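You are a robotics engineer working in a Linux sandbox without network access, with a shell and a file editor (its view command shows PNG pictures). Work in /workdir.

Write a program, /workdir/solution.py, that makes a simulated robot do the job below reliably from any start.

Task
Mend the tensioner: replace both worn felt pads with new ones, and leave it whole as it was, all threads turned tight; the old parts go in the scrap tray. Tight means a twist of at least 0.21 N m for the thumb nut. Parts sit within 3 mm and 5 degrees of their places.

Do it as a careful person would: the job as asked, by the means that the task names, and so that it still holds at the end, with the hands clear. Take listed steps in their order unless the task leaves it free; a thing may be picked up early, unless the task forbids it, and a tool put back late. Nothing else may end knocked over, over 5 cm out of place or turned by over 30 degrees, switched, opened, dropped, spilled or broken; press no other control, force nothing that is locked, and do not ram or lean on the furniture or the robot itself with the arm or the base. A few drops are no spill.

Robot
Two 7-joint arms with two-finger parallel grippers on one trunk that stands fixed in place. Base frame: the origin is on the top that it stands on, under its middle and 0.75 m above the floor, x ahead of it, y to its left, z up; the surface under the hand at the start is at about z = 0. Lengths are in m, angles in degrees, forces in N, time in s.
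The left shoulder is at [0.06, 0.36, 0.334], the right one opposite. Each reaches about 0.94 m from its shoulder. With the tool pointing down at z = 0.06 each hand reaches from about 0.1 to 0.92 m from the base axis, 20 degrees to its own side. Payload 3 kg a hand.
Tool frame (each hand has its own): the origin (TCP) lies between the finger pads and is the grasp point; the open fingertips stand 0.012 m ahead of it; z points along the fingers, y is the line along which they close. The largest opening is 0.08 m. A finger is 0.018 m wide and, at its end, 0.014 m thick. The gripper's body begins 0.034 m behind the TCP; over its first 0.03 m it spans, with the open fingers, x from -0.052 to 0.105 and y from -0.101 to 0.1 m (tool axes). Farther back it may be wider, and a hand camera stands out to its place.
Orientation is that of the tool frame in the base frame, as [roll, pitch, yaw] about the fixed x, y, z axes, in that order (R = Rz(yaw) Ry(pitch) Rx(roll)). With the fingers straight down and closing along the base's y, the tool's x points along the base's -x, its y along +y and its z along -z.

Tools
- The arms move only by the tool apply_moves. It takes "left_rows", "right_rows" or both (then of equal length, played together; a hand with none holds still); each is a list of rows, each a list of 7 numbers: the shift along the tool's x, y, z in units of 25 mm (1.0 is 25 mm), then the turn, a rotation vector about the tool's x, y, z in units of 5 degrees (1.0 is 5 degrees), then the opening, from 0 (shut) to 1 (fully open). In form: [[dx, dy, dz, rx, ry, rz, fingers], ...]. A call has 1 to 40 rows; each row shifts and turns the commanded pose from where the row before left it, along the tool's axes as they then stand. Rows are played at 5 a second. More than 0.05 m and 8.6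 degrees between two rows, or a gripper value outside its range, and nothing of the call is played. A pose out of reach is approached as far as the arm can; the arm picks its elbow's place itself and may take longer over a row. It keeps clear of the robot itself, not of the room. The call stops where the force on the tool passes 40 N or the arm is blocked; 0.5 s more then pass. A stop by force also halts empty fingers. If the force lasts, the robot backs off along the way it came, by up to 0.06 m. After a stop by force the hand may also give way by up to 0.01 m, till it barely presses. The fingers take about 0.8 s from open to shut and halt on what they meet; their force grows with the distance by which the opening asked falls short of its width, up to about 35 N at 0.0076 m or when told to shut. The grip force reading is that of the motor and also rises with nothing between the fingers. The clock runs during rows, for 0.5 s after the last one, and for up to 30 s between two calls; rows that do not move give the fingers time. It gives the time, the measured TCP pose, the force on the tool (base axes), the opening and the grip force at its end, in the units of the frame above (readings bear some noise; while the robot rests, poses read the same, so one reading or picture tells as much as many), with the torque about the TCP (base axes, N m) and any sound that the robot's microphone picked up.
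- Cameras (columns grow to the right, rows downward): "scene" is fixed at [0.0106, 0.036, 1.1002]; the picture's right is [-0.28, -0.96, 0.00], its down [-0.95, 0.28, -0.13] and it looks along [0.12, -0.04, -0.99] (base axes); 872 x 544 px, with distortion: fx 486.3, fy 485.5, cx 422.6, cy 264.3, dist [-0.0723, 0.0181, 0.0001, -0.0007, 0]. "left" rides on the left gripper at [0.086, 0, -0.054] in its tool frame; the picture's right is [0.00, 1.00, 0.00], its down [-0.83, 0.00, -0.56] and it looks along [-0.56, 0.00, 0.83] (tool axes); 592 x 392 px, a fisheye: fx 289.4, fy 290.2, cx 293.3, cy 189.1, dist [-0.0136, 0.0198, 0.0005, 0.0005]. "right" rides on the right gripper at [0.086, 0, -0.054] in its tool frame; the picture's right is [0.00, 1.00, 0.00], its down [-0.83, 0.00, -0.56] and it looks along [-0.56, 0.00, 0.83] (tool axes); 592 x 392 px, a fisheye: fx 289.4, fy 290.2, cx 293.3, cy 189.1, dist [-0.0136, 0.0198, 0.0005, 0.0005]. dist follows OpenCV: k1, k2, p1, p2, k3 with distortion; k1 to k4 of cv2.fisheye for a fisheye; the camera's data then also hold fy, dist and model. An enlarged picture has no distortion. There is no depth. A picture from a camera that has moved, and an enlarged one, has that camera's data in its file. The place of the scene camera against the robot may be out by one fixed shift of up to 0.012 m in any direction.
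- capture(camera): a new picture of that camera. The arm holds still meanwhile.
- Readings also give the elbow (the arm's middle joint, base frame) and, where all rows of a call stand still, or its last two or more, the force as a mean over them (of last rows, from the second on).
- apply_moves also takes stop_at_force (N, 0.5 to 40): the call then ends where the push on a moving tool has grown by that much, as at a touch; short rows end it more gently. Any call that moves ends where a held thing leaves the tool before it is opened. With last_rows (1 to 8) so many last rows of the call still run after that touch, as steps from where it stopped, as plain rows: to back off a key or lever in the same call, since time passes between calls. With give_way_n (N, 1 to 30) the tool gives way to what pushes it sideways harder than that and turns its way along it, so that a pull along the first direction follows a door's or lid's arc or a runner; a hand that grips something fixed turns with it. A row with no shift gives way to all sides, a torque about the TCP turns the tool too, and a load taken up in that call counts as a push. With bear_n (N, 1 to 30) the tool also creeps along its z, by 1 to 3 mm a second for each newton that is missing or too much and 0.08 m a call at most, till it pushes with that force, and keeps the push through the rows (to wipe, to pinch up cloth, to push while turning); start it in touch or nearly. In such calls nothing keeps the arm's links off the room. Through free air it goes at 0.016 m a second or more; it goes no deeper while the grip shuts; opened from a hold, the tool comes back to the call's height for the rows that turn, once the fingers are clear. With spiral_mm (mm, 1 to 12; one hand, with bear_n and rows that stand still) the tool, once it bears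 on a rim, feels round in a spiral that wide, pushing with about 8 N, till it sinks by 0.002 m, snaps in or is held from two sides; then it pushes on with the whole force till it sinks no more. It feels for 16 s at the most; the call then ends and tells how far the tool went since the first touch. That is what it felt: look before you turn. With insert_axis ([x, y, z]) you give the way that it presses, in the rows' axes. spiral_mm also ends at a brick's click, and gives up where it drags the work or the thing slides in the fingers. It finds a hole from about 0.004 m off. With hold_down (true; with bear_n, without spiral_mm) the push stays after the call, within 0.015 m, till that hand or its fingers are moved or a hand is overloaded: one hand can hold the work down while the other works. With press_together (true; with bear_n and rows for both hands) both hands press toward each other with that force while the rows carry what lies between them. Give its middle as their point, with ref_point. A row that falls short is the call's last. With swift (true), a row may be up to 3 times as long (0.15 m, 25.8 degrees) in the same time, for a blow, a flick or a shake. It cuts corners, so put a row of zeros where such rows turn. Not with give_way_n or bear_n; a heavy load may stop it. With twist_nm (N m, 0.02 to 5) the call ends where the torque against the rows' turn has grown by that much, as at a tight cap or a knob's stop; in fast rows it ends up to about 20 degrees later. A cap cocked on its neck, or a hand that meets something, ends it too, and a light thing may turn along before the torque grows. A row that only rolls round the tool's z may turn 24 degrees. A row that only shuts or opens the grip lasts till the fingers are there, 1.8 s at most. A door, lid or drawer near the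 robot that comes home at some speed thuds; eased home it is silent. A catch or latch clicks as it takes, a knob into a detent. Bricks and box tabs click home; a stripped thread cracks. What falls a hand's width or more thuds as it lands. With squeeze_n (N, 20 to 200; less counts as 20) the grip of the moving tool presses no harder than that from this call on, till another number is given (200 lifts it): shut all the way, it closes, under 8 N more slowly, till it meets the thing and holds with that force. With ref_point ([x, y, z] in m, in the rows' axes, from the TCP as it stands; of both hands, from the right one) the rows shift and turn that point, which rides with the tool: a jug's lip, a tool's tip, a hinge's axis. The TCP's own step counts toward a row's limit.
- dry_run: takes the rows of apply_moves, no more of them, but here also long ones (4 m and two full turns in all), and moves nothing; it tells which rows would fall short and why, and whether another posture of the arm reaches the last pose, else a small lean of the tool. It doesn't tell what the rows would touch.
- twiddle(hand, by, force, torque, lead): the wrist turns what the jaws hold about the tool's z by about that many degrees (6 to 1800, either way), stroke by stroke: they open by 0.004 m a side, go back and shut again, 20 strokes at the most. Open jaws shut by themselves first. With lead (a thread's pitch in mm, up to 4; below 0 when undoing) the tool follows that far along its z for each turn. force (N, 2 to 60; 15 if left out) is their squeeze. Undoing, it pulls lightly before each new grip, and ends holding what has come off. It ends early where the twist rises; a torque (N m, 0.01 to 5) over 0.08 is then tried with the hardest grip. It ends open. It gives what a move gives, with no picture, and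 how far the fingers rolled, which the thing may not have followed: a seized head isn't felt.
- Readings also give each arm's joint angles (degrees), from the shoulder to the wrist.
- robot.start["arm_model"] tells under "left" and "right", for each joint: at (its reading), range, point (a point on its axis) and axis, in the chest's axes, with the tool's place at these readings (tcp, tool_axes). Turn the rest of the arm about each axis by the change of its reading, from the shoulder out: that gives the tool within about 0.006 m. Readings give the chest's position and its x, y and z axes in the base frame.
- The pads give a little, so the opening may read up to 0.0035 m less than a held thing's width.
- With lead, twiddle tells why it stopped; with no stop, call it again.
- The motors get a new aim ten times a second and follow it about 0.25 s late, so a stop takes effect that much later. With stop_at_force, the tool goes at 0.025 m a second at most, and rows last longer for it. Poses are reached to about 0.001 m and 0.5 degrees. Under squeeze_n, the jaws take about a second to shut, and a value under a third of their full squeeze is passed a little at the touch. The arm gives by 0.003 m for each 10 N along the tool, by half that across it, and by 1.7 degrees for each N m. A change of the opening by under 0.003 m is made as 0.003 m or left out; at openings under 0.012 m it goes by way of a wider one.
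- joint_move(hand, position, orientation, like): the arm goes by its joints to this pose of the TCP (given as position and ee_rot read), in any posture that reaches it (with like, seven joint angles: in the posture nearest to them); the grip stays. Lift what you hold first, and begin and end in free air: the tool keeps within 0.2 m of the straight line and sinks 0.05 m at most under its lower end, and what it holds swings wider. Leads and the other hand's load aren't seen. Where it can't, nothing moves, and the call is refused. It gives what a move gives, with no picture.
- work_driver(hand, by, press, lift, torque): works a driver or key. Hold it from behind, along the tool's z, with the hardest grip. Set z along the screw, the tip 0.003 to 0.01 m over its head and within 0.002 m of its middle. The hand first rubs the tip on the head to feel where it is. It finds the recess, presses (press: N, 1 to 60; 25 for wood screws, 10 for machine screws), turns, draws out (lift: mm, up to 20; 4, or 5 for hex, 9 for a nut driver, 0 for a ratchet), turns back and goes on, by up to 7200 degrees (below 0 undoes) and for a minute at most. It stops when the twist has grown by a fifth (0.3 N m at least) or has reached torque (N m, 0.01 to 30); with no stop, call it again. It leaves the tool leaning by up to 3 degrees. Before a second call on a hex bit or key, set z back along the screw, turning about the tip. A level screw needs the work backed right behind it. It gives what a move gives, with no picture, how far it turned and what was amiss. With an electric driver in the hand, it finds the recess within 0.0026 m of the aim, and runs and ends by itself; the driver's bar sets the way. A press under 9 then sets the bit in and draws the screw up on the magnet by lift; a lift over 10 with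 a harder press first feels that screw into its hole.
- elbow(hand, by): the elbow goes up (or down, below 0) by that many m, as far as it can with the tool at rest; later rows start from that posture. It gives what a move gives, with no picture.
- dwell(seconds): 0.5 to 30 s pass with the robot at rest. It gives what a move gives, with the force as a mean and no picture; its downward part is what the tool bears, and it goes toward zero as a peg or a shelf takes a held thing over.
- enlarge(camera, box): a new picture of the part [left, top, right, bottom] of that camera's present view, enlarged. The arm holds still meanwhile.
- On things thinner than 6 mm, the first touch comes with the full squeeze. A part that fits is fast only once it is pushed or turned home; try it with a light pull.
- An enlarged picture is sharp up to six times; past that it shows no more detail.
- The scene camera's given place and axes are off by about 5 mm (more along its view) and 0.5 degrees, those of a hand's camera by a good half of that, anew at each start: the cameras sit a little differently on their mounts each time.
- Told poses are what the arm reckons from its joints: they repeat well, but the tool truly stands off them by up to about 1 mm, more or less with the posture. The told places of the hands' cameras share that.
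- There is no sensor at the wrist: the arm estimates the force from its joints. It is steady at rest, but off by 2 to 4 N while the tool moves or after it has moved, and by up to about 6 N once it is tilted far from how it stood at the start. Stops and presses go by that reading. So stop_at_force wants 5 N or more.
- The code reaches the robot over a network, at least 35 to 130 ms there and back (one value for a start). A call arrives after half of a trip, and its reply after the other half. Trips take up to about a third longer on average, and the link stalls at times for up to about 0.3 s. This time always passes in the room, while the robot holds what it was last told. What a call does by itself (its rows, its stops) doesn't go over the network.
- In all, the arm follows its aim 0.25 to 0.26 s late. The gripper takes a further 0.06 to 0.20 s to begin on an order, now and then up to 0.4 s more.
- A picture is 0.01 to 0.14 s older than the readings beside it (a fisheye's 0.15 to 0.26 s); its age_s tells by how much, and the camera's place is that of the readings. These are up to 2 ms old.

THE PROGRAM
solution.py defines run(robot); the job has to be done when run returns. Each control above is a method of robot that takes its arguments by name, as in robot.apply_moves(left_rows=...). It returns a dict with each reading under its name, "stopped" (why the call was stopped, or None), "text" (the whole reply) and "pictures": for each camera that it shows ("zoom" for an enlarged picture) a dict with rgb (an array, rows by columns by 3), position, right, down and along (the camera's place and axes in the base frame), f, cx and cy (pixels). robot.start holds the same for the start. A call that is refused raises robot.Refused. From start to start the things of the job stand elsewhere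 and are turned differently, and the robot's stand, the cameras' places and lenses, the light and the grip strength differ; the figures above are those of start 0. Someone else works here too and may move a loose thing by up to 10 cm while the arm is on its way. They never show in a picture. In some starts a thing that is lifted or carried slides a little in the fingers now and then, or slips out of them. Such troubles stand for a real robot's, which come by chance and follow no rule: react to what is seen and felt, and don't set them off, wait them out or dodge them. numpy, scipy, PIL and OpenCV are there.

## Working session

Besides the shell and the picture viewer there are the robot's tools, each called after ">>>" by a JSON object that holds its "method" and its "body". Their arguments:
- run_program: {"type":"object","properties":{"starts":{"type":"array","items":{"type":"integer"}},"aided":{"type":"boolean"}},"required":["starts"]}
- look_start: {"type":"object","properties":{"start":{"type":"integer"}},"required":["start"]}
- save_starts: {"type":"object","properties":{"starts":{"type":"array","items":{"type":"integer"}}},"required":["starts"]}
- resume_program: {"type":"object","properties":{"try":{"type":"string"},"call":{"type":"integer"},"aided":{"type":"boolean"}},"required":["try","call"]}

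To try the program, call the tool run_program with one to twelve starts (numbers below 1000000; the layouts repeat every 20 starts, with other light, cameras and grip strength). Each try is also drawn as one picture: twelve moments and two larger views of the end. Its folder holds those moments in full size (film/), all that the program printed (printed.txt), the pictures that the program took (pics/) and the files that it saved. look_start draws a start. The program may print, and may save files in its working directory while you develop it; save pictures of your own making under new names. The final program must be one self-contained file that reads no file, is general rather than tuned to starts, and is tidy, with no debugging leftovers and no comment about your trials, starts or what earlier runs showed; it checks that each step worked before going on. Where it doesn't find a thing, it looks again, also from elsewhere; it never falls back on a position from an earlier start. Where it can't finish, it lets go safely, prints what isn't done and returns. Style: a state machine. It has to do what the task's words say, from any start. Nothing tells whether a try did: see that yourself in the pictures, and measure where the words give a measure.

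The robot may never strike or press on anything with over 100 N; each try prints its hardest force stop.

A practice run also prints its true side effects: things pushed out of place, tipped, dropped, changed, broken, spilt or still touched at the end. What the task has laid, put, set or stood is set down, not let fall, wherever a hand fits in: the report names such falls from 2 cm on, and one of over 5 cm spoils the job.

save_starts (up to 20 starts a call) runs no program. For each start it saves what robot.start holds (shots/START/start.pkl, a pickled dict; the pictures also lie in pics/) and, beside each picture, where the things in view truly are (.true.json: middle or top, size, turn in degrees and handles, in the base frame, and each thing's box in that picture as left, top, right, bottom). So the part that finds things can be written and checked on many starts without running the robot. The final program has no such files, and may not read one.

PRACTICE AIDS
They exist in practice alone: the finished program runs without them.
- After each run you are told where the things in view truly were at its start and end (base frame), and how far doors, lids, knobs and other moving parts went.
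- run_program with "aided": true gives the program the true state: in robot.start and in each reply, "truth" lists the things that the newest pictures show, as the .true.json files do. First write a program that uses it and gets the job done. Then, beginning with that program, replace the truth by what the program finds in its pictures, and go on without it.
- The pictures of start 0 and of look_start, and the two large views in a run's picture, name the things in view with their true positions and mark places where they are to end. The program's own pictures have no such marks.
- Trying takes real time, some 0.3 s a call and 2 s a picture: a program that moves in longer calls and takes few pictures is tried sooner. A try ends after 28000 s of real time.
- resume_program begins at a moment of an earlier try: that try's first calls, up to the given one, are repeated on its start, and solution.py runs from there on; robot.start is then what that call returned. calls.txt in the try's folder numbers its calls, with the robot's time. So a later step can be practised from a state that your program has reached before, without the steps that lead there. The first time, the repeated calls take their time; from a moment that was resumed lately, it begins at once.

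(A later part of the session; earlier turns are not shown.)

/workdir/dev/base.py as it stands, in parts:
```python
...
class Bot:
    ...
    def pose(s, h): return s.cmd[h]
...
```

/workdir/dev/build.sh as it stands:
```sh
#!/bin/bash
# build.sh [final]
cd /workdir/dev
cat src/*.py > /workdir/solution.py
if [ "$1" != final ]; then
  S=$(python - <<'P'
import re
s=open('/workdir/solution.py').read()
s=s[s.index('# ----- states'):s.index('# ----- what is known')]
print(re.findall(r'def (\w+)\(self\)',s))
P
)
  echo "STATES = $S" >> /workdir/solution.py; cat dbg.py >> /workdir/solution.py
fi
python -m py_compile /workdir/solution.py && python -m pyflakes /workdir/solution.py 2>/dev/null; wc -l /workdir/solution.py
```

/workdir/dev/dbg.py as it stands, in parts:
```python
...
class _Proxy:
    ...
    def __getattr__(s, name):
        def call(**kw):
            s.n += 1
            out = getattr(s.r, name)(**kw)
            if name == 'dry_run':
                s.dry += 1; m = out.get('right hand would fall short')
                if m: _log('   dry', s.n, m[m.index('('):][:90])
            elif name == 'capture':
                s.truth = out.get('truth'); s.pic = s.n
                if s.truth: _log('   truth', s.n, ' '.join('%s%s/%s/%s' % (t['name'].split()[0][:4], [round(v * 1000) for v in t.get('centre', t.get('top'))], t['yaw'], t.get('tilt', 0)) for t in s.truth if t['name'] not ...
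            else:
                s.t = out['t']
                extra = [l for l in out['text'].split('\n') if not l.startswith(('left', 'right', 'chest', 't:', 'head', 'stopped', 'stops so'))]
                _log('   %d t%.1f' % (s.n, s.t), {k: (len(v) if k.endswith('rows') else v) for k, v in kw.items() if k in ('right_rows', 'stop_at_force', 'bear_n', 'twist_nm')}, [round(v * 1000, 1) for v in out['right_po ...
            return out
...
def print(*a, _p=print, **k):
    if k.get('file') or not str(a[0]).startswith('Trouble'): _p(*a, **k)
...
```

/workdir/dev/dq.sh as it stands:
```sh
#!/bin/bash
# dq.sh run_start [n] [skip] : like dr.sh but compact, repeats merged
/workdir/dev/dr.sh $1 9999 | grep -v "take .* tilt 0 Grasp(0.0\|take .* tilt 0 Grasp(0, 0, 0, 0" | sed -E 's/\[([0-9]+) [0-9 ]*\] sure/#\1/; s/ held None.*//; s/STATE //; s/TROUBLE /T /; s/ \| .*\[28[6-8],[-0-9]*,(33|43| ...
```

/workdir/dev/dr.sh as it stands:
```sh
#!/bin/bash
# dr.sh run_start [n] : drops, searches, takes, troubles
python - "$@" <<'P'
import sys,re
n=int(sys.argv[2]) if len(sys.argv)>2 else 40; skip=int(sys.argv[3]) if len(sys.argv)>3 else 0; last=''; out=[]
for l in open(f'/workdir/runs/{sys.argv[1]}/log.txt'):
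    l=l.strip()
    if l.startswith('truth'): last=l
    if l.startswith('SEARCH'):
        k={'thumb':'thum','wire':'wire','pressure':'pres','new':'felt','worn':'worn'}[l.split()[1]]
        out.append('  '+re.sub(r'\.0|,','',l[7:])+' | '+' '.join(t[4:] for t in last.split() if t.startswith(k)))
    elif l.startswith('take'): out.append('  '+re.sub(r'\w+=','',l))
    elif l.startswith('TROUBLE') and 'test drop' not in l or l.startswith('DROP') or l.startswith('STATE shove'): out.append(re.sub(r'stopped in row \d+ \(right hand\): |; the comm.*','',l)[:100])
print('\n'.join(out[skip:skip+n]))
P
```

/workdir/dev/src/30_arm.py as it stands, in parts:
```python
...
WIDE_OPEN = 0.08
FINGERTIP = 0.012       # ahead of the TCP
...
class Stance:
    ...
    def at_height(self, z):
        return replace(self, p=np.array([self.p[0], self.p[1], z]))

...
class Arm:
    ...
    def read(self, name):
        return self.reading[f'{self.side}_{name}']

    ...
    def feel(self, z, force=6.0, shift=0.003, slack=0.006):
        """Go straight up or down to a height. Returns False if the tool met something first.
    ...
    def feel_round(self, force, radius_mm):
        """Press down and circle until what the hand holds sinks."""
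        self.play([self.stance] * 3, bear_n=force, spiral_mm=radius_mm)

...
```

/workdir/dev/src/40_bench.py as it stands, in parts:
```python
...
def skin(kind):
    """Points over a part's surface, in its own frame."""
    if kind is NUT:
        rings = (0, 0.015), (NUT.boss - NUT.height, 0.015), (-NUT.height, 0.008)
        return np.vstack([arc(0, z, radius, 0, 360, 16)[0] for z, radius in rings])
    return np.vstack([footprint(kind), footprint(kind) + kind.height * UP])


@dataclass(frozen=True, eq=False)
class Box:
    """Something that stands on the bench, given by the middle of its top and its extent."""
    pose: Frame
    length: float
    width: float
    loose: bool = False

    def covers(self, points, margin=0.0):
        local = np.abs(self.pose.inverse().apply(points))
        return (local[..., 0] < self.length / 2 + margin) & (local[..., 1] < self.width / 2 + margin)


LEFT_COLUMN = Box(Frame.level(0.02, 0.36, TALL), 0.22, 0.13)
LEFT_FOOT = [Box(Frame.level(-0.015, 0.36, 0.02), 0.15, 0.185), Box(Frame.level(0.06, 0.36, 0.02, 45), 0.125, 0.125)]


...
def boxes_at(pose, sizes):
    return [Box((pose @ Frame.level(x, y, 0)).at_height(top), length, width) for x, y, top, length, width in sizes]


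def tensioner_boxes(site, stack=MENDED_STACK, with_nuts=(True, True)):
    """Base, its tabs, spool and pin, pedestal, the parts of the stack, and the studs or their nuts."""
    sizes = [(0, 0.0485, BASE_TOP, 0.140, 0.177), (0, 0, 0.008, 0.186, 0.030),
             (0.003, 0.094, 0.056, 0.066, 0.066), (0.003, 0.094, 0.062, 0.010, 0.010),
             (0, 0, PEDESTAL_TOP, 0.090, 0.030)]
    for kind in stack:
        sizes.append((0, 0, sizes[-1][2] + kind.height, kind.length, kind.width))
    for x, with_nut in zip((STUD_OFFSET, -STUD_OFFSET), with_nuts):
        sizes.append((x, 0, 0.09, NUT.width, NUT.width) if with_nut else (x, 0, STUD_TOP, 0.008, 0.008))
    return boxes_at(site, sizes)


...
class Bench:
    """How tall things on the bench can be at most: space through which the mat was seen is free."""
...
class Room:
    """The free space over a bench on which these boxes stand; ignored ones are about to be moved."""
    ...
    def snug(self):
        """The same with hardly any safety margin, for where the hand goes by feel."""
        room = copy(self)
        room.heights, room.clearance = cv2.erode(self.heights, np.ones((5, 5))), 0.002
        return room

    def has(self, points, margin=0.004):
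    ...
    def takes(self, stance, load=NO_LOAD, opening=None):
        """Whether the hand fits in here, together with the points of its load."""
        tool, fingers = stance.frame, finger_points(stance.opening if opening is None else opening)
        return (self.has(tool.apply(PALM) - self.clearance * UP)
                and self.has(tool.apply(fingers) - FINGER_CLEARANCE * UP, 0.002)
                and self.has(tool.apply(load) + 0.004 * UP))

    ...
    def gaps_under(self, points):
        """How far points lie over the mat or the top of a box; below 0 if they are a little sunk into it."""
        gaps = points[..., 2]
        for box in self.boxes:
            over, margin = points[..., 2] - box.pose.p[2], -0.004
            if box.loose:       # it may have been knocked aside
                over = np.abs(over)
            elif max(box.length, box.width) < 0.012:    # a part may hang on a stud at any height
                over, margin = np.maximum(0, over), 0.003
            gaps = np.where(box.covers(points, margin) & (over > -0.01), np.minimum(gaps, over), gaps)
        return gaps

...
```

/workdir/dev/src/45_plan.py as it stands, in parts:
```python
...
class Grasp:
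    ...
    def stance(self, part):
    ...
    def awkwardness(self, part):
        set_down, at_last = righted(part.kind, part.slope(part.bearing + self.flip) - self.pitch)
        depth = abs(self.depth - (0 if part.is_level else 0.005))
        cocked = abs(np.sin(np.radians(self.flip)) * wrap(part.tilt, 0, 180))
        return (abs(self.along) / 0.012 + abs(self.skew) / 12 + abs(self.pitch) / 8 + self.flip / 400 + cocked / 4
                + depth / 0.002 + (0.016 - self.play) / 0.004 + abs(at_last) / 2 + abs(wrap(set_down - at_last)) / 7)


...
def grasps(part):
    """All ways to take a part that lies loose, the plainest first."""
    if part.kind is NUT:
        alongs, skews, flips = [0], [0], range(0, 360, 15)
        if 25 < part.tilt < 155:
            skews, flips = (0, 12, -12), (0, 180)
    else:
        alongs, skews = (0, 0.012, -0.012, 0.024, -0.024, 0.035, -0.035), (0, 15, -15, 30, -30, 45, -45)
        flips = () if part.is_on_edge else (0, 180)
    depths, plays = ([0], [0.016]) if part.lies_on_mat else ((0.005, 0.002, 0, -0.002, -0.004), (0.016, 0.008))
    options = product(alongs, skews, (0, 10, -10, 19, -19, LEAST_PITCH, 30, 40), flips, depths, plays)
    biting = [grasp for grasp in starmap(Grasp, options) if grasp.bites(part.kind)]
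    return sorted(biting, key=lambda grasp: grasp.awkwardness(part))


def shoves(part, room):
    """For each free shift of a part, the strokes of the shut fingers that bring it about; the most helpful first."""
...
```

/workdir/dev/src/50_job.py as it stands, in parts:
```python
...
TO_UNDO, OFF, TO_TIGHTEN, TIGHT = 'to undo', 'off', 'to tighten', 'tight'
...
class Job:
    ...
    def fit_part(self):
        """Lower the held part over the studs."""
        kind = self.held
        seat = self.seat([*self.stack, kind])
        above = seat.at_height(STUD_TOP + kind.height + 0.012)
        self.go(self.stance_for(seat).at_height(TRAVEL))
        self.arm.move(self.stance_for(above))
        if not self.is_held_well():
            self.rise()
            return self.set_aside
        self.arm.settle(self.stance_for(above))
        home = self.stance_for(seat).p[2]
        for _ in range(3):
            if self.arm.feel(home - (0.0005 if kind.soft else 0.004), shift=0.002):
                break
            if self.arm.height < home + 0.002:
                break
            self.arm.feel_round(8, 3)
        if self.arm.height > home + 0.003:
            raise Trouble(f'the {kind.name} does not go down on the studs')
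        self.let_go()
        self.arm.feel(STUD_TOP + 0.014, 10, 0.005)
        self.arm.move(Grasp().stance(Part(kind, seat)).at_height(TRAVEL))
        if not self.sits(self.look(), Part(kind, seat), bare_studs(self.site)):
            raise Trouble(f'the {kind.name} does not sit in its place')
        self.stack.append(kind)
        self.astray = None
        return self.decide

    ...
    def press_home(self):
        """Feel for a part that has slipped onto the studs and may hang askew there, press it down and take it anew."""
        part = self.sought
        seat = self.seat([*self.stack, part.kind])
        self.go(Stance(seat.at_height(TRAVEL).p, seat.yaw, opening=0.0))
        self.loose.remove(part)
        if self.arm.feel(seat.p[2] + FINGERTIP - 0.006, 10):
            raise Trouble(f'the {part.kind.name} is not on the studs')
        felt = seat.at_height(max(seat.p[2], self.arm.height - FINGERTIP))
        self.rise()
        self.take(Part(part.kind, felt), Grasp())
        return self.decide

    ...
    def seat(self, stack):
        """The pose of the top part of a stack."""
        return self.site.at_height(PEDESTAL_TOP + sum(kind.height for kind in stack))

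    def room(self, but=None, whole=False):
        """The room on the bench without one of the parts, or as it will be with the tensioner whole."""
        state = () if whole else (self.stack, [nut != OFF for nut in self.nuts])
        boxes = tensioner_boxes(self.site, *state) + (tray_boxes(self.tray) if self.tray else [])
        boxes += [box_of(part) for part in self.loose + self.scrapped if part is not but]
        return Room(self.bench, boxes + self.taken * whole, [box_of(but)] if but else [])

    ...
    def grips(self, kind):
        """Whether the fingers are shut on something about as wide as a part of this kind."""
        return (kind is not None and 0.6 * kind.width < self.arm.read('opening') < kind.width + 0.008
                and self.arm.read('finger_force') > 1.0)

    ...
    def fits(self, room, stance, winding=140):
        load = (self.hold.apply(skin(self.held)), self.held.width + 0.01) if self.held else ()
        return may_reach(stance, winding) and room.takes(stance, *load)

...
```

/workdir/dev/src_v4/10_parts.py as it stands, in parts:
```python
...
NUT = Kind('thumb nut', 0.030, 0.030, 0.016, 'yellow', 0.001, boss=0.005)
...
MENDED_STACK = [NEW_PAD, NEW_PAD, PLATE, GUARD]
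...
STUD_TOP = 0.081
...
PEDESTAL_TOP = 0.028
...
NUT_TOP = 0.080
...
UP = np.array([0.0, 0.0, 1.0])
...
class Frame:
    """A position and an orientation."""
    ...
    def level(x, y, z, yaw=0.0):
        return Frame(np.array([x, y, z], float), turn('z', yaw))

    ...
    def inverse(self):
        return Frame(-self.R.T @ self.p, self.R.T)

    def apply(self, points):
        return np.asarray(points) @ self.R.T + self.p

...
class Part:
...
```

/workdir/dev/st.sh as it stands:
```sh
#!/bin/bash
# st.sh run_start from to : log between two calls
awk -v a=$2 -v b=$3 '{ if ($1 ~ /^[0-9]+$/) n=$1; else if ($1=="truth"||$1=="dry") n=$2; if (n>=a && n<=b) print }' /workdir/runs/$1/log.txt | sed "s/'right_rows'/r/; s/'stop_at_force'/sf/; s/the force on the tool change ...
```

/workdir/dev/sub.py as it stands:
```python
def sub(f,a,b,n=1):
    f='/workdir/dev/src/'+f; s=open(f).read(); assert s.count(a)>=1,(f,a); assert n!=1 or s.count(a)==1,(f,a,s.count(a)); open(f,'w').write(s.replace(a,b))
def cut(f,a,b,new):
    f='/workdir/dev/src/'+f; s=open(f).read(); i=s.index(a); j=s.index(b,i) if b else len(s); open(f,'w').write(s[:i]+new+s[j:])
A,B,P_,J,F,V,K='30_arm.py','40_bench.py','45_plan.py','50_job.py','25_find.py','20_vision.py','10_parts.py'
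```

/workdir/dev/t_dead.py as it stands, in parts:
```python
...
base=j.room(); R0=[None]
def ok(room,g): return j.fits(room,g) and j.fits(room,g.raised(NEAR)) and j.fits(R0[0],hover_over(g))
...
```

```bash
cd /workdir/dev; for s in 620 621 623 624 625 627; do echo == $s; ./dq.sh 046_start$s 22 | cut -c1-110; done; grep -a -B1 "40 N\|force limit\|passed" ../runs/046_start62[0347]/log.txt | sed "s/'right_rows'/r/; s/'stop_at_force'/sf/; s/, /,/g; s/.*start//" | cut -c1-190
```

```text
== 620
T lift_off 140 the held thing left the tool
  pressure plate #149 0.68 [287 80 52] tilt 1 bearing -90
T set_aside 265 the held thing left the tool
  new pad #274 0.78 [285 255 6] tilt 178 bearing 56 | [59,227,5]/-160.0/0 [285,254,5]/-124.0/0
shove call 413 t593
  new pad #433 0.74 [60 227 5] tilt 179 bearing -160
  new pad #601 0.72 [54 218 5] tilt 1 bearing 17
shove call 648 t680
  new pad #858 0.76 [47 217 5] tilt 3 bearing 17
T fit_part 983 the held thing left the tool
  pressure plate #992 0.64 [197 203 4] tilt 178 bearing 34 | [197,203,4]/-146.0/0
  pressure plate #1012 0.75 [197 203 3] tilt 180 bearing -146 | [197,203,4]/-146.0/0
== 621
  take new pad tilt 0 Grasp(-0.012, 0, 0, 0, 0, 0.016)
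  wire guard #325 0.61 [402 -292 6] tilt 179 bearing -92 | [402,-291,4]/-92.0/0
shove call 341 t531
  wire guard #351 0.61 [400 -360 5] tilt 177 bearing -92 | [400,-361,4]/-92.0/0
== 623
T lift_off 120 the held thing left the tool
  wire guard #129 0.69 [287 -20 60] tilt 179 bearing 90
  take new pad tilt 0 Grasp(0, -15, 0, 0, 0, 0.016)
T fetch 330 the held thing left the tool
  pressure plate #339 0.78 [392 224 4] tilt 2 bearing 104 | [391,224,4]/-77.0/0
  take pressure plate tilt 0 Grasp(0, 0, 0, 180, 0, 0.016)
T fit_part 396 the held thing left the tool
  wire guard #405 0.70 [272 138 5] tilt 1 bearing 91 | [272,138,4]/-89.0/0
  take wire guard tilt 0 Grasp(0, 0, 0, 180, 0, 0.016)
== 624
== 625
  take new pad tilt 0 Grasp(0, 0, 10, 0, 0, 0.016)
  thumb nut #507 0.74 [254 -109 8] tilt 3 bearing -157 | [287,-2,72]/-107.0/0 [254,-110,8]/79.0/0
   x2
== 627
T lift_off 190 the worn pad has left the fingers
  worn pad #199 0.67 [237 79 33] tilt 0 bearing 90 | [237,80,33]/-90.0/0 [260,-191,9]/-180.0/0
  worn pad #243 0.65 [264 -232 9] tilt 2 bearing -0 | [264,-232,9]/0.0/0 [260,-191,9]/-180.0/0
620/log.txt-   594 t657.7 {r: 3,sf: 6.0} [36.1,217.8,23.4] [-179.7,20.0,-117.6] F [0.5,-0.9,3.7] Mz 0.11 op 0.0 25.9 J [44,50,47,120,-94,37,97]  the force on the tool changed by as much as w
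620/log.txt:   595 t659.6 {r: 18,sf: 20} [21.7,203.9,23.8] [-179.6,20.0,-117.6] F [-0.1,-0.3,1.4] Mz -0.05 op 0.0 0.0 J [44,48,47,122,-95,38,100]  the force on the tool passed its limit at 4
--
620/log.txt-   892 t777.7 {r: 12,sf: 8} [35.3,212.6,14.9] [-180.0,10.1,-118.4] F [0.3,-2.2,0.7] Mz 0.32 op 0.0739 0.1 J [28,72,66,118,-96,59,84]  
620/log.txt:   893 t778.9 {r: 1} [34.6,210.3,14.8] [-179.8,9.9,-118.8] F [0.8,-4.8,-0.5] Mz -0.1 op 0.0214 27.7 J [28,72,66,118,-96,59,85]  the force on the tool passed its limit at 40 N (th
--
623/log.txt-   280 t473.0 {r: 14,sf: 6.0} [286.6,-18.3,78.8] [-180.0,0.1,-89.9] F [0.1,-0.6,1.0] Mz 0.09 op 0.0255 4.3 J [-3,18,52,151,-41,22,-4]  the force on the tool changed by as much as
623/log.txt:   281 t477.3 {r: 3,'bear_n': 8} [287.0,-19.6,49.9] [-180.0,0.0,-90.4] F [-0.5,-1.3,2.9] Mz -0.03 op 0.0255 4.0 J [5,23,42,149,-51,20,3]  the force on the tool passed its limit a
--
624/log.txt-   248 t450.8 {r: 14,sf: 6.0} [237.0,129.5,78.5] [179.8,-0.1,-90.0] F [-3.3,0.4,2.9] Mz -0.12 op 0.0253 4.7 J [-54,-37,128,129,51,38,-54]  the force on the tool changed by as muc
624/log.txt:   249 t454.5 {r: 3,'bear_n': 8} [237.0,129.4,49.9] [179.8,-0.1,-90.0] F [-0.6,0.7,1.0] Mz -0.25 op 0.0253 4.9 J [-57,-40,132,128,55,36,-57]  the force on the tool passed its lim
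--
627/log.txt-   217 t386.7 {r: 18} [237.2,78.8,119.5] [180.0,0.0,-90.4] F [0.4,-0.9,-0.4] Mz 0.06 op 0.0 27.8 J [-46,-24,118,140,39,34,-49]  
627/log.txt:   218 t392.6 {r: 26,sf: 10} [237.2,79.0,49.8] [-180.0,-0.1,-90.2] F [1.0,0.6,-1.0] Mz -0.24 op 0.0045 0.1 J [-59,-33,134,137,53,29,-59] : the force on the tool passed its limit 
```

```bash
cd /workdir/dev; ./st.sh 046_start627 216 224 'truth\|STATE' 400 | sed 's/J \[[^]]*\]//'; ./st.sh 046_start623 277 284 'truth\|STATE' 420| sed 's/J \[[^]]*\]//'; ./st.sh 046_start621 312 323 'STATE\|see' 190| sed 's/J \[[^]]*\]//; s/felt[^ ]* //g; s/thum[^ ]* //g; s/worn[^ ]* //g'
```

```text
   217 t386.7 {r: 18} [237.2,78.8,119.5] [180.0,0.0,-90.4] F [0.4,-0.9,-0.4] Mz 0.06 op 0.0 27.8   
   218 t392.6 {r: 26,sf: 10} [237.2,79.0,49.8] [-180.0,-0.1,-90.2] F [1.0,0.6,-1.0] Mz -0.24 op 0.0045 0.1  : the force on the tool passed its limit at 40 N (the readin 
   219 t394.2 {r: 5,sf: 15} [237.1,79.2,73.3] [179.9,-0.1,-90.2] F [0.7,-1.6,-1.4] Mz -0.02 op 0.0 0.1   
   220 t395.5 {r: 4} [237.4,79.3,119.3] [179.9,-0.1,-90.1] F [0.8,-0.4,0.0] Mz -0.01 op 0.0 0.1   
  take worn pad tilt 0 Grasp(along=0.0,skew=0.0,pitch=0.0,flip=0.0,depth=0.0,play=0.016)
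   221 t397.0 {r: 2} [237.3,79.2,76.6] [179.9,-0.1,-90.2] F [1.7,-0.3,1.3] Mz -0.08 op 0.044 0.1   
   222 t397.7 {r: 1} [237.3,79.2,76.6] [179.9,-0.1,-90.2] F [1.9,0.0,0.9] Mz -0.09 op 0.044 0.1   
   223 t398.5 {r: 1} [237.0,79.6,77.7] [179.9,-0.1,-89.6] F [1.7,0.2,-1.5] Mz 0.09 op 0.044 0.1   
   224 t401.4 {r: 12,sf: 8} [236.4,79.7,42.7] [179.9,-0.1,-89.7] F [2.2,0.8,1.5] Mz -0.11 op 0.044 0.1   
  see 277 new pad (287.3 -20.1 103.2|-0.0 -0.1 -89.8) sup 0.80 r1.35 b0.95 g105 groove0.92
  hold True new pad (0.8 0.4 0.0|-0.0 -0.1 0.1)
   278 t468.2 {r: 1} [286.1,-18.7,107.8] [-180.0,0.0,-89.9] F [0.0,-0.5,-1.1] Mz 0.1 op 0.0255 4.9   
   279 t472.0 {r: 28,sf: 6.0} [286.6,-18.3,78.9] [-179.9,0.0,-89.9] F [0.6,-0.8,0.9] Mz 0.11 op 0.0255 4.4  : TOUCH
   280 t473.0 {r: 14,sf: 6.0} [286.6,-18.3,78.8] [-180.0,0.1,-89.9] F [0.1,-0.6,1.0] Mz 0.09 op 0.0255 4.3   TOUCH
   281 t477.3 {r: 3,'bear_n': 8} [287.0,-19.6,49.9] [-180.0,0.0,-90.4] F [-0.5,-1.3,2.9] Mz -0.03 op 0.0255 4.0   the force on the tool passed its limit at 40 N (the reading ['the right tool went since the first touch: [0.0004,-0.0013,-0.0278]']
   282 t478.3 {r: 2,sf: 6.0} [287.1,-19.3,51.4] [-179.9,0.0,-90.4] F [-0.2,-0.4,-0.3] Mz 0.0 op 0.0255 4.3   
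   283 t479.2 {r: 1} [287.1,-19.3,51.3] [-179.9,0.0,-90.4] F [0.0,-0.6,-0.2] Mz 0.01 op 0.0374 0.1   
   284 t481.6 {r: 9,sf: 10} [286.7,-19.8,94.2] [-179.9,0.1,-90.5] F [0.1,-0.9,-2.2] Mz 0.02 op 0.0374 0.1   
   312 t507.3 {r: 1} [287.1,-20.4,119.1] [180.0,-0.3,-89.6] F [1.4,-0.8,-0.5] Mz -0.09 op 0.0518 0.1   
   truth 313 pres[288,-20,52]/-90.0/0 wire[451,-270,4]/-90.0/0 wor
   315 t510.2 {r: 10} [450.0,-270.6,120.7] [-179.9,-0.4,-90.1] F [0.7,-0.5,1.0] Mz -0.01 op 0.0598 0.1   
   316 t511.0 {r: 1} [449.9,-270.4,120.7] [-179.9,-0.4,-90.1] F [0.6,-0.5,1.1] Mz 0.0 op 0.0598 0.1   
   truth 317 pres[288,-20,52]/-90.0/0 wire[451,-270,4]/-90.0/0 wor
   318 t512.4 {r: 2} [450.1,-270.5,49.1] [-179.9,-0.1,-90.1] F [1.6,-1.9,0.7] Mz -0.05 op 0.0598 0.0   
   319 t513.2 {r: 1} [450.4,-270.6,48.5] [-180.0,-0.1,-90.1] F [1.4,-1.5,0.1] Mz -0.05 op 0.0598 0.1   
   truth 320 pres[288,-20,52]/-90.0/0 wire[402,-291,4]/-92.0/0 wor
   321 t514.4 {r: 2} [450.2,-270.5,120.0] [-180.0,0.0,-90.1] F [-0.2,-0.7,-0.6] Mz -0.08 op 0.0598 0.1   
   323 t517.5 {r: 12} [480.0,-271.1,150.3] [179.9,-0.1,-1.8] F [1.6,-0.8,0.6] Mz -0.07 op 0.0796 0.1   
```

```bash
cd /workdir/dev/src; python - <<'E'
exec(open('../sub.py').read())
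cut(J,'''        for _ in range(3):
            if self.arm.feel(home''','''        if self.arm.height > home + 0.003:''','''        for force in (6, 8, 10, 12):
            arrived = self.arm.feel(home - (0.0005 if kind.soft else 0.004), force, 0.002)
            if arrived or self.arm.height < home + 0.002 or not self.grips(kind):
                break
            if (self.arm.frame @ self.hold).p[2] - kind.height > STUD_TOP - 0.008:     # the holes miss the studs
                self.arm.feel_round(8, 3)
''')
sub(J,"self.arm.feel(seat.p[2] + FINGERTIP - 0.006, 10)","self.arm.feel(seat.p[2] + FINGERTIP - 0.005, 8, 0.002)")
E
cd ..; cat juggle.py jg.sh; ./jg.sh "{'thumb nut':3,'wire guard':1,'pressure plate':1,'worn pad':1,'new pad':1}" 7
```

```text
# test mode: drop parts on purpose near the tensioner and let the program recover them
PATIENCE, MOST_STEPS = (10, 80) if STOP else (20, 200)
_decide = Job.decide
_DROPS = dict(DROPS)
def decide(self):
    if not hasattr(self, 'rng'): self.rng = np.random.default_rng(int(abs(self.robot.start['right_position'][0]) * 1e4) + SEED)
    todo = [k for k in (NUT, GUARD, PLATE, WORN_PAD, NEW_PAD) if _DROPS.get(k.name)]
    if self.held in todo and self.holds_squarely() and not getattr(self, 'falling', False):
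        _DROPS[self.held.name] -= 1; kind = self.held
        far = self.rng.uniform(0.004, 0.062); side = self.rng.choice([-1, 1]) * 0.032 * (kind is NUT) + self.rng.normal(0, 0.008)
        p = self.site.at_height(TRAVEL).p + [-far, side, 0]
        self.rise(); self.go(Stance(p, -90 + self.rng.normal(0, 8), opening=self.arm.stance.opening))
        _log('DROP', kind.name, _P.n, 'far %.0f side %.0f' % (far * 1000, side * 1000)); self.falling = True
        op = self.arm.stance.opening; self.arm.fingers(kind.width + 0.02); self.arm.fingers(op)
        raise Trouble('test drop')
    if self.held is None and self.astray is None and all(p.lies_on_mat for p in self.loose):
        self.falling = False
        if not todo and STOP: return None
        for part in self.loose:
            if part.kind in todo and part.kind is not NEW_PAD or part.kind is NEW_PAD and todo == [NEW_PAD]:
                self.force_kind = part.kind; return self.fetch
    self.force_kind = None
    return _decide(self)
decide.__name__ = 'decide'
Job.decide = decide
_wanted = Job.wanted.fget
Job.wanted = property(lambda self: getattr(self, 'force_kind', None) or _wanted(self))
#!/bin/bash
# jg.sh "{'thumb nut':6}" seed stop
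/workdir/dev/build.sh; echo "DROPS, SEED, STOP = $1, ${2:-0}, ${3:-True}" >> /workdir/solution.py; cat /workdir/dev/juggle.py >> /workdir/solution.py
2102 /workdir/solution.py
```

```bash
cd /workdir/dev; python - <<'E'
s=open('juggle.py').read()
s=s.replace("        p = self.site","        if self.rng.random() < 0.5: far, side = -self.rng.uniform(0.01, 0.09), self.rng.uniform(-0.09, 0.09)\n        p = self.site")
open('juggle.py','w').write(s)
E
./jg.sh "{'thumb nut':3,'wire guard':1,'pressure plate':1,'worn pad':1,'new pad':1}" 7 False; sed -i 's/^PATIENCE, MOST_STEPS = (10, 80) if STOP else (20, 200)/PATIENCE, MOST_STEPS = 28, 260/' ../solution.py
```

```text
2102 /workdir/solution.py
```

>>> {"method": "run_program", "body": {"starts": [704,705,709,711,713,718], "aided": true}}

```text
start 704: the program ran to its end; ended at 1442 s after 962 calls; force stops 1, the hardest at 40 N; side effects: none; picture: runs/047_start704/film.png
truly, at the start (base frame, m): felt pad middle [0.093, 0.159, 0.005], turned -30.0 degrees; felt pad middle [0.304, 0.292, 0.005], turned -30.0 degrees; pressure plate middle [0.237, 0.13, 0.052], turned -90.0 degrees; wire guard middle [0.237, 0.13, 0.06], turned -90.0 degrees; thumb nut middle [0.237, 0.162, 0.072], turned -90.0 degrees; thumb nut middle [0.237, 0.098, 0.072], turned -90.0 degrees; worn felt pad middle [0.237, 0.13, 0.033], turned -90.0 degrees; worn felt pad middle [0.237, 0.13, 0.043], turned -90.0 degrees; scrap tray top [0.257, -0.16, 0.004], turned -90.0 degrees; leaflet middle [0.533, 0.029, 0.133], turned -84.0 degrees
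truly, at the end (base frame, m): felt pad middle [0.237, 0.13, 0.033], turned -90.0 degrees; felt pad middle [0.237, 0.131, 0.043], turned -90.0 degrees; pressure plate middle [0.237, 0.13, 0.052], turned -90.0 degrees; wire guard middle [0.238, 0.13, 0.06], turned -90.0 degrees; thumb nut middle [0.237, 0.098, 0.072], turned -112.0 degrees; thumb nut middle [0.237, 0.162, 0.072], turned 38.0 degrees; worn felt pad middle [0.252, -0.182, 0.009], turned 180.0 degrees; worn felt pad middle [0.268, -0.136, 0.009], turned 0.0 degrees; scrap tray top [0.257, -0.157, 0.004], turned -90.0 degrees; scrap tray middle [0.257, -0.157, 0.014], turned -90.0 degrees; leaflet middle [0.533, 0.029, 0.133], turned -84.0 degrees; stock carton middle [0.597, -0.39, 0.05], turned -87.0 degrees
A thumb nut is tight, at 0.51 N m.
A thumb nut is tight, at 0.53 N m.
The tensioner is mended.

start 705: the program ran to its end; ended at 347 s after 248 calls; force stops 0; side effects: none; picture: runs/047_start705/film.png
truly, at the start (base frame, m): felt pad middle [0.12, 0.102, 0.005], turned 104.0 degrees; felt pad middle [0.292, 0.202, 0.005], turned 26.0 degrees; pressure plate middle [0.287, 0.03, 0.052], turned -90.0 degrees; wire guard middle [0.287, 0.03, 0.06], turned -90.0 degrees; thumb nut middle [0.287, 0.062, 0.072], turned -90.0 degrees; thumb nut middle [0.287, -0.002, 0.072], turned -90.0 degrees; worn felt pad middle [0.287, 0.03, 0.033], turned -90.0 degrees; worn felt pad middle [0.287, 0.03, 0.043], turned -90.0 degrees; scrap tray top [0.307, -0.26, 0.004], turned -90.0 degrees; leaflet middle [0.537, -0.101, 0.133], turned -103.0 degrees; stock carton middle [0.647, -0.49, 0.05], turned -87.0 degrees; scrap tray middle [0.307, -0.26, 0.014], turned -90.0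 degrees
truly, at the end (base frame, m): felt pad middle [0.12, 0.102, 0.005], turned 104.0 degrees; felt pad middle [0.292, 0.202, 0.005], turned 26.0 degrees; wire guard middle [0.287, 0.03, 0.06], turned -90.0 degrees; thumb nut middle [0.287, 0.062, 0.072], turned -90.0 degrees; thumb nut middle [0.318, 0.08, 0.02], turned 3.0 degrees; worn felt pad middle [0.287, 0.03, 0.033], turned -90.0 degrees; worn felt pad middle [0.287, 0.03, 0.043], turned -90.0 degrees; scrap tray top [0.307, -0.26, 0.004], turned -90.0 degrees; leaflet middle [0.537, -0.101, 0.133], turned -103.0 degrees
Not finished. On the studs: worn pad, worn pad, pressure plate, wire guard; thumb nuts: off and to undo; worn pads in the tray: 0 of 2.

start 709: the program ran to its end; ended at 1166 s after 914 calls; force stops 0; side effects: none; picture: runs/047_start709/film.png
truly, at the start (base frame, m): felt pad middle [0.358, 0.208, 0.005], turned 172.0 degrees; felt pad middle [0.152, 0.034, 0.005], turned -11.0 degrees; wire guard middle [0.287, 0.03, 0.06], turned -90.0 degrees; thumb nut middle [0.287, 0.062, 0.072], turned -90.0 degrees; thumb nut middle [0.287, -0.002, 0.072], turned -90.0 degrees; worn felt pad middle [0.287, 0.03, 0.033], turned -90.0 degrees; worn felt pad middle [0.287, 0.03, 0.043], turned -90.0 degrees; scrap tray top [0.307, -0.26, 0.004], turned -90.0 degrees; leaflet middle [0.588, -0.033, 0.133], turned -80.0 degrees; stock carton middle [0.647, -0.49, 0.05], turned -87.0 degrees; scrap tray middle [0.307, -0.26, 0.014], turned -90.0 degrees
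truly, at the end (base frame, m): felt pad middle [0.287, 0.031, 0.043], turned 90.0 degrees; felt pad middle [0.287, 0.029, 0.033], turned -90.0 degrees; pressure plate middle [0.403, -0.176, 0.018], turned 105.0 degrees; wire guard middle [0.121, 0.15, 0.004], turned -90.0 degrees; thumb nut middle [0.208, 0.15, 0.008], turned 77.0 degrees; thumb nut middle [0.33, -0.119, 0.008], turned 165.0 degrees; worn felt pad middle [0.315, -0.282, 0.009], turned 0.0 degrees; worn felt pad middle [0.306, -0.237, 0.009], turned 0.0 degrees; scrap tray top [0.307, -0.26, 0.004], turned -90.0 degrees; leaflet middle [0.589, -0.034, 0.133], turned -80.0 degrees
Not finished. On the studs: new pad, new pad; thumb nuts: off and off; worn pads in the tray: 2 of 2.

start 711: the program ran to its end; ended at 1312 s after 940 calls; force stops 0; side effects: none; picture: runs/047_start711/film.png
truly, at the start (base frame, m): felt pad middle [0.164, 0.147, 0.005], turned -100.0 degrees; felt pad middle [0.336, 0.305, 0.005], turned -125.0 degrees; pressure plate middle [0.287, 0.08, 0.052], turned -90.0 degrees; wire guard middle [0.287, 0.08, 0.06], turned -90.0 degrees; thumb nut middle [0.287, 0.112, 0.072], turned -90.0 degrees; thumb nut middle [0.287, 0.048, 0.072], turned -90.0 degrees; worn felt pad middle [0.287, 0.08, 0.033], turned -90.0 degrees; worn felt pad middle [0.287, 0.08, 0.043], turned -90.0 degrees; scrap tray top [0.307, -0.21, 0.004], turned -90.0 degrees; leaflet middle [0.585, 0.17, 0.133], turned -77.0 degrees; stock carton middle [0.647, -0.44, 0.05], turned -87.0 degrees
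truly, at the end (base frame, m): felt pad middle [0.287, 0.08, 0.033], turned -90.0 degrees; felt pad middle [0.287, 0.08, 0.043], turned -90.0 degrees; wire guard middle [0.287, 0.08, 0.06], turned 90.0 degrees; thumb nut middle [0.287, 0.048, 0.072], turned 8.0 degrees; thumb nut middle [0.287, 0.112, 0.072], turned 18.0 degrees; worn felt pad middle [0.308, -0.229, 0.015], turned 0.0 degrees; worn felt pad middle [0.323, -0.255, 0.009], turned 177.0 degrees; scrap tray top [0.307, -0.21, 0.004], turned -90.0 degrees; scrap tray middle [0.307, -0.21, 0.014], turned -90.0 degrees
A thumb nut is tight, at 0.51 N m.
A thumb nut is tight, at 0.45 N m.
The tensioner is mended.

start 713: the program ran to its end; ended at 787 s after 594 calls; force stops 0; side effects: none; picture: runs/047_start713/film.png
truly, at the start (base frame, m): felt pad middle [0.232, 0.227, 0.005], turned -18.0 degrees; felt pad middle [0.175, -0.013, 0.005], turned 21.0 degrees; pressure plate middle [0.287, 0.08, 0.052], turned -90.0 degrees; wire guard middle [0.287, 0.08, 0.06], turned -90.0 degrees; thumb nut middle [0.287, 0.112, 0.072], turned -90.0 degrees; thumb nut middle [0.287, 0.048, 0.072], turned -90.0 degrees; worn felt pad middle [0.287, 0.08, 0.033], turned -90.0 degrees; worn felt pad middle [0.287, 0.08, 0.043], turned -90.0 degrees; scrap tray top [0.307, -0.21, 0.004], turned -90.0 degrees; leaflet middle [0.56, 0.108, 0.133], turned -71.0 degrees; stock carton middle [0.647, -0.44, 0.05], turned -87.0 degrees
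truly, at the end (base frame, m): felt pad middle [0.232, 0.227, 0.005], turned -18.0 degrees; felt pad middle [0.175, -0.013, 0.005], turned 21.0 degrees; pressure plate middle [0.286, 0.08, 0.052], turned -90.0 degrees; wire guard middle [0.331, 0.082, 0.034], turned -68.0 degrees; thumb nut middle [0.161, 0.134, 0.008], turned 76.0 degrees; thumb nut middle [0.33, -0.067, 0.008], turned -41.0 degrees; worn felt pad middle [0.286, 0.08, 0.033], turned -90.0 degrees; worn felt pad middle [0.286, 0.08, 0.043], turned -90.0 degrees; scrap tray top [0.307, -0.21, 0.004], turned -90.0 degrees; leaflet middle [0.56, 0.108, 0.133], turned -71.0 degrees; scrap tray middle [0.307, -0.21, 0.014], turned -90.0 degrees
Not finished. On the studs: worn pad, worn pad, pressure plate; thumb nuts: off and off; worn pads in the tray: 0 of 2.

start 718: the program ran to its end; ended at 334 s after 247 calls; force stops 0; side effects: none; picture: runs/047_start718/film.png
truly, at the start (base frame, m): felt pad middle [0.143, -0.04, 0.005], turned -96.0 degrees; felt pad middle [0.233, 0.226, 0.005], turned -165.0 degrees; pressure plate middle [0.287, 0.03, 0.052], turned -90.0 degrees; wire guard middle [0.287, 0.03, 0.06], turned -90.0 degrees; thumb nut middle [0.287, 0.062, 0.072], turned -90.0 degrees; thumb nut middle [0.287, -0.002, 0.072], turned -90.0 degrees; worn felt pad middle [0.287, 0.03, 0.033], turned -90.0 degrees; worn felt pad middle [0.287, 0.03, 0.043], turned -90.0 degrees; scrap tray top [0.307, -0.26, 0.004], turned -90.0 degrees; leaflet middle [0.605, -0.018, 0.133], turned -96.0 degrees; stock carton middle [0.647, -0.49, 0.05], turned -87.0 degrees; scrap tray middle [0.307, -0.26, 0.014], turned -90.0 degrees
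truly, at the end (base frame, m): felt pad middle [0.143, -0.04, 0.005], turned -96.0 degrees; felt pad middle [0.233, 0.226, 0.005], turned -165.0 degrees; wire guard middle [0.287, 0.03, 0.06], turned -90.0 degrees; thumb nut middle [0.287, 0.062, 0.072], turned -90.0 degrees; thumb nut middle [0.343, 0.067, 0.02], turned -4.0 degrees; worn felt pad middle [0.287, 0.03, 0.033], turned -90.0 degrees; scrap tray top [0.307, -0.26, 0.004], turned -90.0 degrees; leaflet middle [0.605, -0.018, 0.133], turned -96.0 degrees
Not finished. On the studs: worn pad, worn pad, pressure plate, wire guard; thumb nuts: off and to undo; worn pads in the tray: 0 of 2.
```

```bash
cd /workdir/dev; for s in 705 718 713 709; do echo == $s; ./dq.sh 047_start$s 60 | grep -v "^shove\|cannot get\|   x" | tail -8 | cut -c1-130; done; L() { grep -a SEARCH ../runs/047_start$1/log.txt | tail -1 | sed 's/.*\[\([0-9]*\), \([0-9]*\), \([0-9]*\).*\] sure.*/\1:raw \3:raw/'; }; python ov.py /tmp/a.png 4 390 runs/047_start705 $(L 705) runs/047_start718 $(L 718) runs/047_start713 $(L 713) runs/047_start709 $(L 709)
```

```text
== 705
DROP thumb nut 84 far -31 side 50
  thumb nut #95 0.67 [318 80 20] tilt 178 bearing 180 | [287,62,72]/-90.0/0 [318,80,20]/3.0/180
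== 718
DROP thumb nut 83 far -35 side 33
  thumb nut #94 0.57 [343 67 20] tilt 178 bearing 179 | [287,62,72]/-90.0/0 [343,67,20]/-4.0/180
== 713
  take thumb nut tilt 180 Grasp(0, 0, 0, 75, -0.002, 0.016)
  thumb nut #297 0.59 [316 -76 8] tilt 177 bearing 154 | [287,112,72]/-90.0/0 [316,-76,8]/116.0/180
  take thumb nut tilt 180 Grasp(0, 0, -25, 255, -0.002, 0.016)
  thumb nut #339 0.57 [402 -369 15] tilt 90 bearing -91 | [287,112,72]/-90.0/0 [403,-369,15]/-1.0/90
  take thumb nut tilt 90 Grasp(0, 0, -25, 0, 0.005, 0.016)
  thumb nut #375 0.65 [331 -68 8] tilt 6 bearing -162 | [287,112,72]/-90.0/0 [330,-67,8]/-41.0/0
DROP wire guard 450 far -52 side 3
  wire guard #461 0.64 [331 82 35] tilt 90 bearing -68 | [331,82,34]/-68.0/90
== 709
  pressure plate #610 0.42 [307 33 31] tilt 98 bearing -90 | [403,-176,18]/105.0/90
  pressure plate #630 0.44 [305 30 30] tilt 89 bearing 90 | [403,-176,18]/105.0/90
  pressure plate #659 0.44 [-61 13 42] tilt 58 bearing 145 | [403,-176,18]/105.0/90
  pressure plate #690 0.41 [-80 -1 25] tilt 72 bearing 1 | [403,-176,18]/105.0/90
  pressure plate #755 0.29 [527 193 57] tilt 114 bearing -135 | [403,-176,18]/105.0/90
  pressure plate #776 0.38 [527 170 42] tilt 91 bearing 13 | 
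T search 792 the pressure plate is not near where it was
  pressure plate #801 0.46 [485 101 23] tilt 99 bearing 94 | [403,-176,18]/105.0/90
```

View /tmp/a.png

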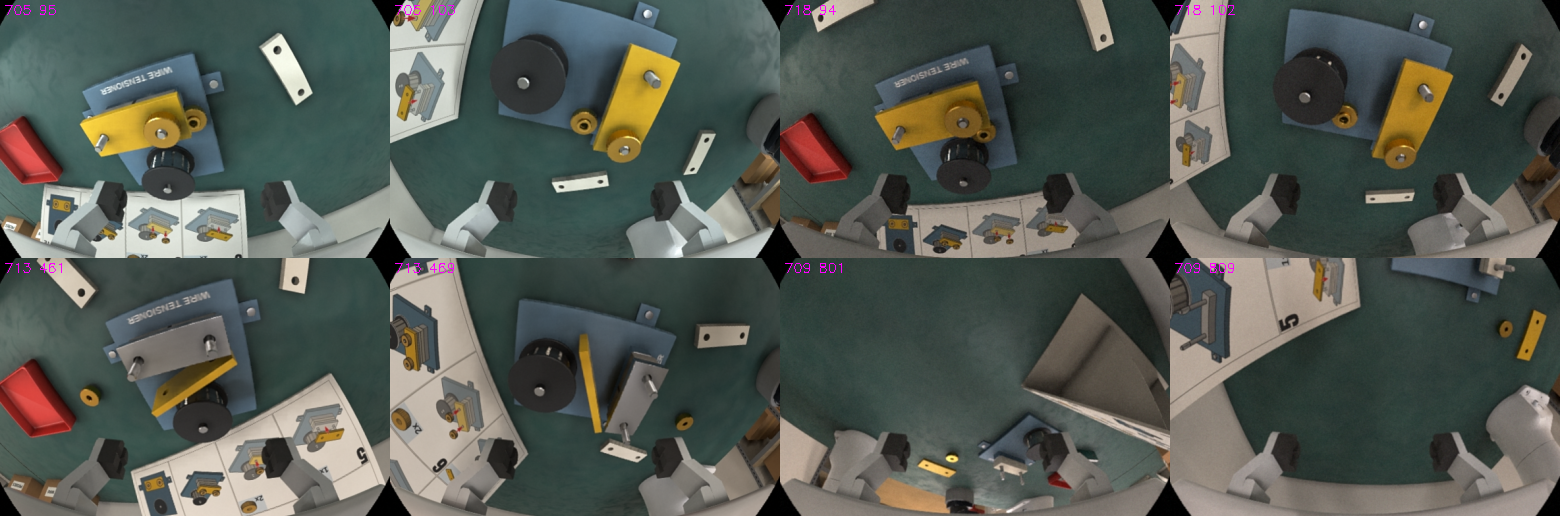

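```bash
cd /workdir/dev; ./dq.sh 047_start709 80 | grep -A9 "DROP press" | cut -c1-130; grep -a "STATE\|TROUB" ../runs/047_start709/log.txt | tail -12 | cut -c1-70
```

```text
DROP pressure plate 338 far -78 side -58
  pressure plate #349 0.32 [464 72 18] tilt 88 bearing 100 | [403,-176,18]/105.0/90
  pressure plate #369 0.43 [358 208 7] tilt 171 bearing -9 | [403,-176,18]/105.0/90
T search 385 the pressure plate is not near where it was
DROP worn pad 405 far -52 side 88
  worn pad #416 0.68 [339 120 14] tilt 170 bearing -97 | [288,30,33]/-90.0/0 [339,120,13]/-97.0/11
  take worn pad tilt 10 Grasp(0, 0, 0, 0, 0.002, 0.016)
DROP new pad 469 far -63 side 47
  new pad #480 0.69 [342 88 17] tilt 177 bearing 72 | [358,208,5]/172.0/0 [342,88,17]/-109.0/0
  take new pad tilt 0 Grasp(0, 0, 10, 180, 0, 0.016)
TROUBLE shove 902 the hand cannot get at the pressure plate
STATE recover call 902 t1155 held None ['new', 'new'] ['off', 'off'] [
STATE decide call 907 t1159 held None ['new', 'new'] ['off', 'off'] [-
STATE fetch call 907 t1159 held None ['new', 'new'] ['off', 'off'] [-1
STATE shove call 907 t1159 held None ['new', 'new'] ['off', 'off'] [-1
TROUBLE shove 907 the hand cannot get at the pressure plate
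STATE recover call 907 t1159 held None ['new', 'new'] ['off', 'off'] [
STATE decide call 912 t1163 held None ['new', 'new'] ['off', 'off'] [-
STATE fetch call 912 t1163 held None ['new', 'new'] ['off', 'off'] [-1
STATE shove call 912 t1163 held None ['new', 'new'] ['off', 'off'] [-1
TROUBLE shove 912 the hand cannot get at the pressure plate
STATE give_up call 912 t1163 held None ['new', 'new'] ['off', 'off'] [
```

```bash
cd /workdir/dev/src; python - <<'E'
exec(open('../sub.py').read())
cut(B,'class Box:','LEFT_COLUMN =','''class Box:
    """Something that stands on the bench, given by the middle of its top and its extent; a disc if it has no width."""
    pose: Frame
    length: float
    width: float = 0.0
    loose: bool = False

    def covers(self, points, margin=0.0):
        local = np.abs(self.pose.inverse().apply(points))
        if not self.width:
            return np.hypot(local[..., 0], local[..., 1]) < self.length / 2 + margin
        return (local[..., 0] < self.length / 2 + margin) & (local[..., 1] < self.width / 2 + margin)


''')
sub(B,"[Box((pose @ Frame.level(x, y, 0)).at_height(top), length, width) for x, y, top, length, width in sizes]","[Box((pose @ Frame.level(x, y, 0)).at_height(top), *extent) for x, y, top, *extent in sizes]")
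sub(B,'''             (0.003, 0.094, 0.056, 0.066, 0.066), (0.003, 0.094, 0.062, 0.010, 0.010),
             (0, 0, PEDESTAL_TOP, 0.090, 0.030)]''','''             (0.003, 0.094, 0.056, 0.068), (0.003, 0.094, 0.062, 0.010), (0, 0, PEDESTAL_TOP, 0.090, 0.030)]''')
sub(B,"(x, 0, 0.09, NUT.width, NUT.width) if with_nut else (x, 0, STUD_TOP, 0.008, 0.008)","(x, 0, NUT_TOP + 0.004, NUT.width) if with_nut else (x, 0, STUD_TOP, 0.008)")
sub(B,"elif max(box.length, box.width) < 0.012: ","elif box.length < 0.012: ")
E
cd ..; cat > t_well.py <<'E'
# t_well.py : nut on the base, by state of the stack.  G grasp, s shove, # neither
import sys; sys.argv=['x','044_start604','.237','.13','thumb nut','']
exec(open('t_dead.py').read().split('def test')[0])
Bench0=Bench(); Bench0.heights[:]=0
def test(a):
    st,x,y=a; j.stack,j.nuts=st; j.loose=[]; base=j.room()
    part=Part(NUT,Frame.level(T[0]+x,T[1]+y,.028,-90)); body=np.vstack([part.pose.apply(skin(NUT)),part.middle])+.002*UP
    if not Room(Bench0,[b for b in base.boxes if b.pose.p[2]<.03 or not b.width and b.pose.p[2]<.06]).has(body,-.001): return ' '
    j.loose=[part]; R0[0]=j.room(but=part); room=R0[0].snug()
    for g in grasps(part):
        s=g.stance(part)
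        if s.opening<=WIDE_OPEN and room.takes(s,opening=kind.width) and ok(room,s): return 'G'
    for o in shoves(part,room):
        for s,e in o:
            if j.fits(room,e) and ok(room,s): return 's'
    return '#'
xs=np.arange(.1,.029,-.01); ys=np.arange(-.06,.061,.01); out=[]; t=time.time()
for st in ((MENDED_STACK,[TIGHT,OFF]),(MENDED_STACK,[OFF,OFF]),([],[OFF,OFF])):
    with mp.Pool() as p: out.append(np.array(p.map(test,[(st,x,y) for x in xs for y in ys],2)).reshape(len(xs),-1))
for r in zip(*out): print(' | '.join(''.join(a) for a in r))
print(time.time()-t)
E
timeout 570 python t_well.py
```

```text
G          GG | G          GG | G          GG
G          GG | G          GG | G          GG
Gs         GG | Gs         GG | GG         GG
Gs        sGG | Gs        sGG | Gs        sGG
Gs#       #sG | Gs#       #GG | Gss       sGG
GGGG    G##sG | GGGG    GGGGG | GGGG    GGGGG
GGGGGGGGGGGGG | GGGGGGGGGGGGG | GGGGGGGGGGGGG
G###########G | G###########G | GGGGGGGGGGGGG
45.04468655586243
```

```bash
cd /workdir/dev/src; python - <<'E'
exec(open('../sub.py').read())
sub(P_,"alongs, skews, flips = [0], [0], range(0, 360, 15)","alongs, skews, flips = (0, 0.005, -0.005), [0], range(0, 360, 15)")
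sub(P_,"        return (abs(self.along) / 0.012 + abs(self.skew) / 12 + abs(self.pitch) / 8 + self.flip / 400 + cocked / 4\n",
"""        off_middle = 8 * abs(self.along) / part.kind.length
        return (off_middle + abs(self.skew) / 12 + abs(self.pitch) / 8 + self.flip / 400 + cocked / 4
""")
E
cd ..; timeout 570 python t_well.py
```

```text
G          GG | G          GG | G          GG
G          GG | G          GG | G          GG
Gs         GG | GG         GG | GG         GG
Gs        sGG | GG        sGG | GG        sGG
GGG       #GG | GGG       GGG | GGG       GGG
GGGG    GGGsG | GGGG    GGGGG | GGGG    GGGGG
GGGGGGGGGGGGG | GGGGGGGGGGGGG | GGGGGGGGGGGGG
G#########GGG | GGGGGGGGGGGGG | GGGGGGGGGGGGG
38.78104281425476
```

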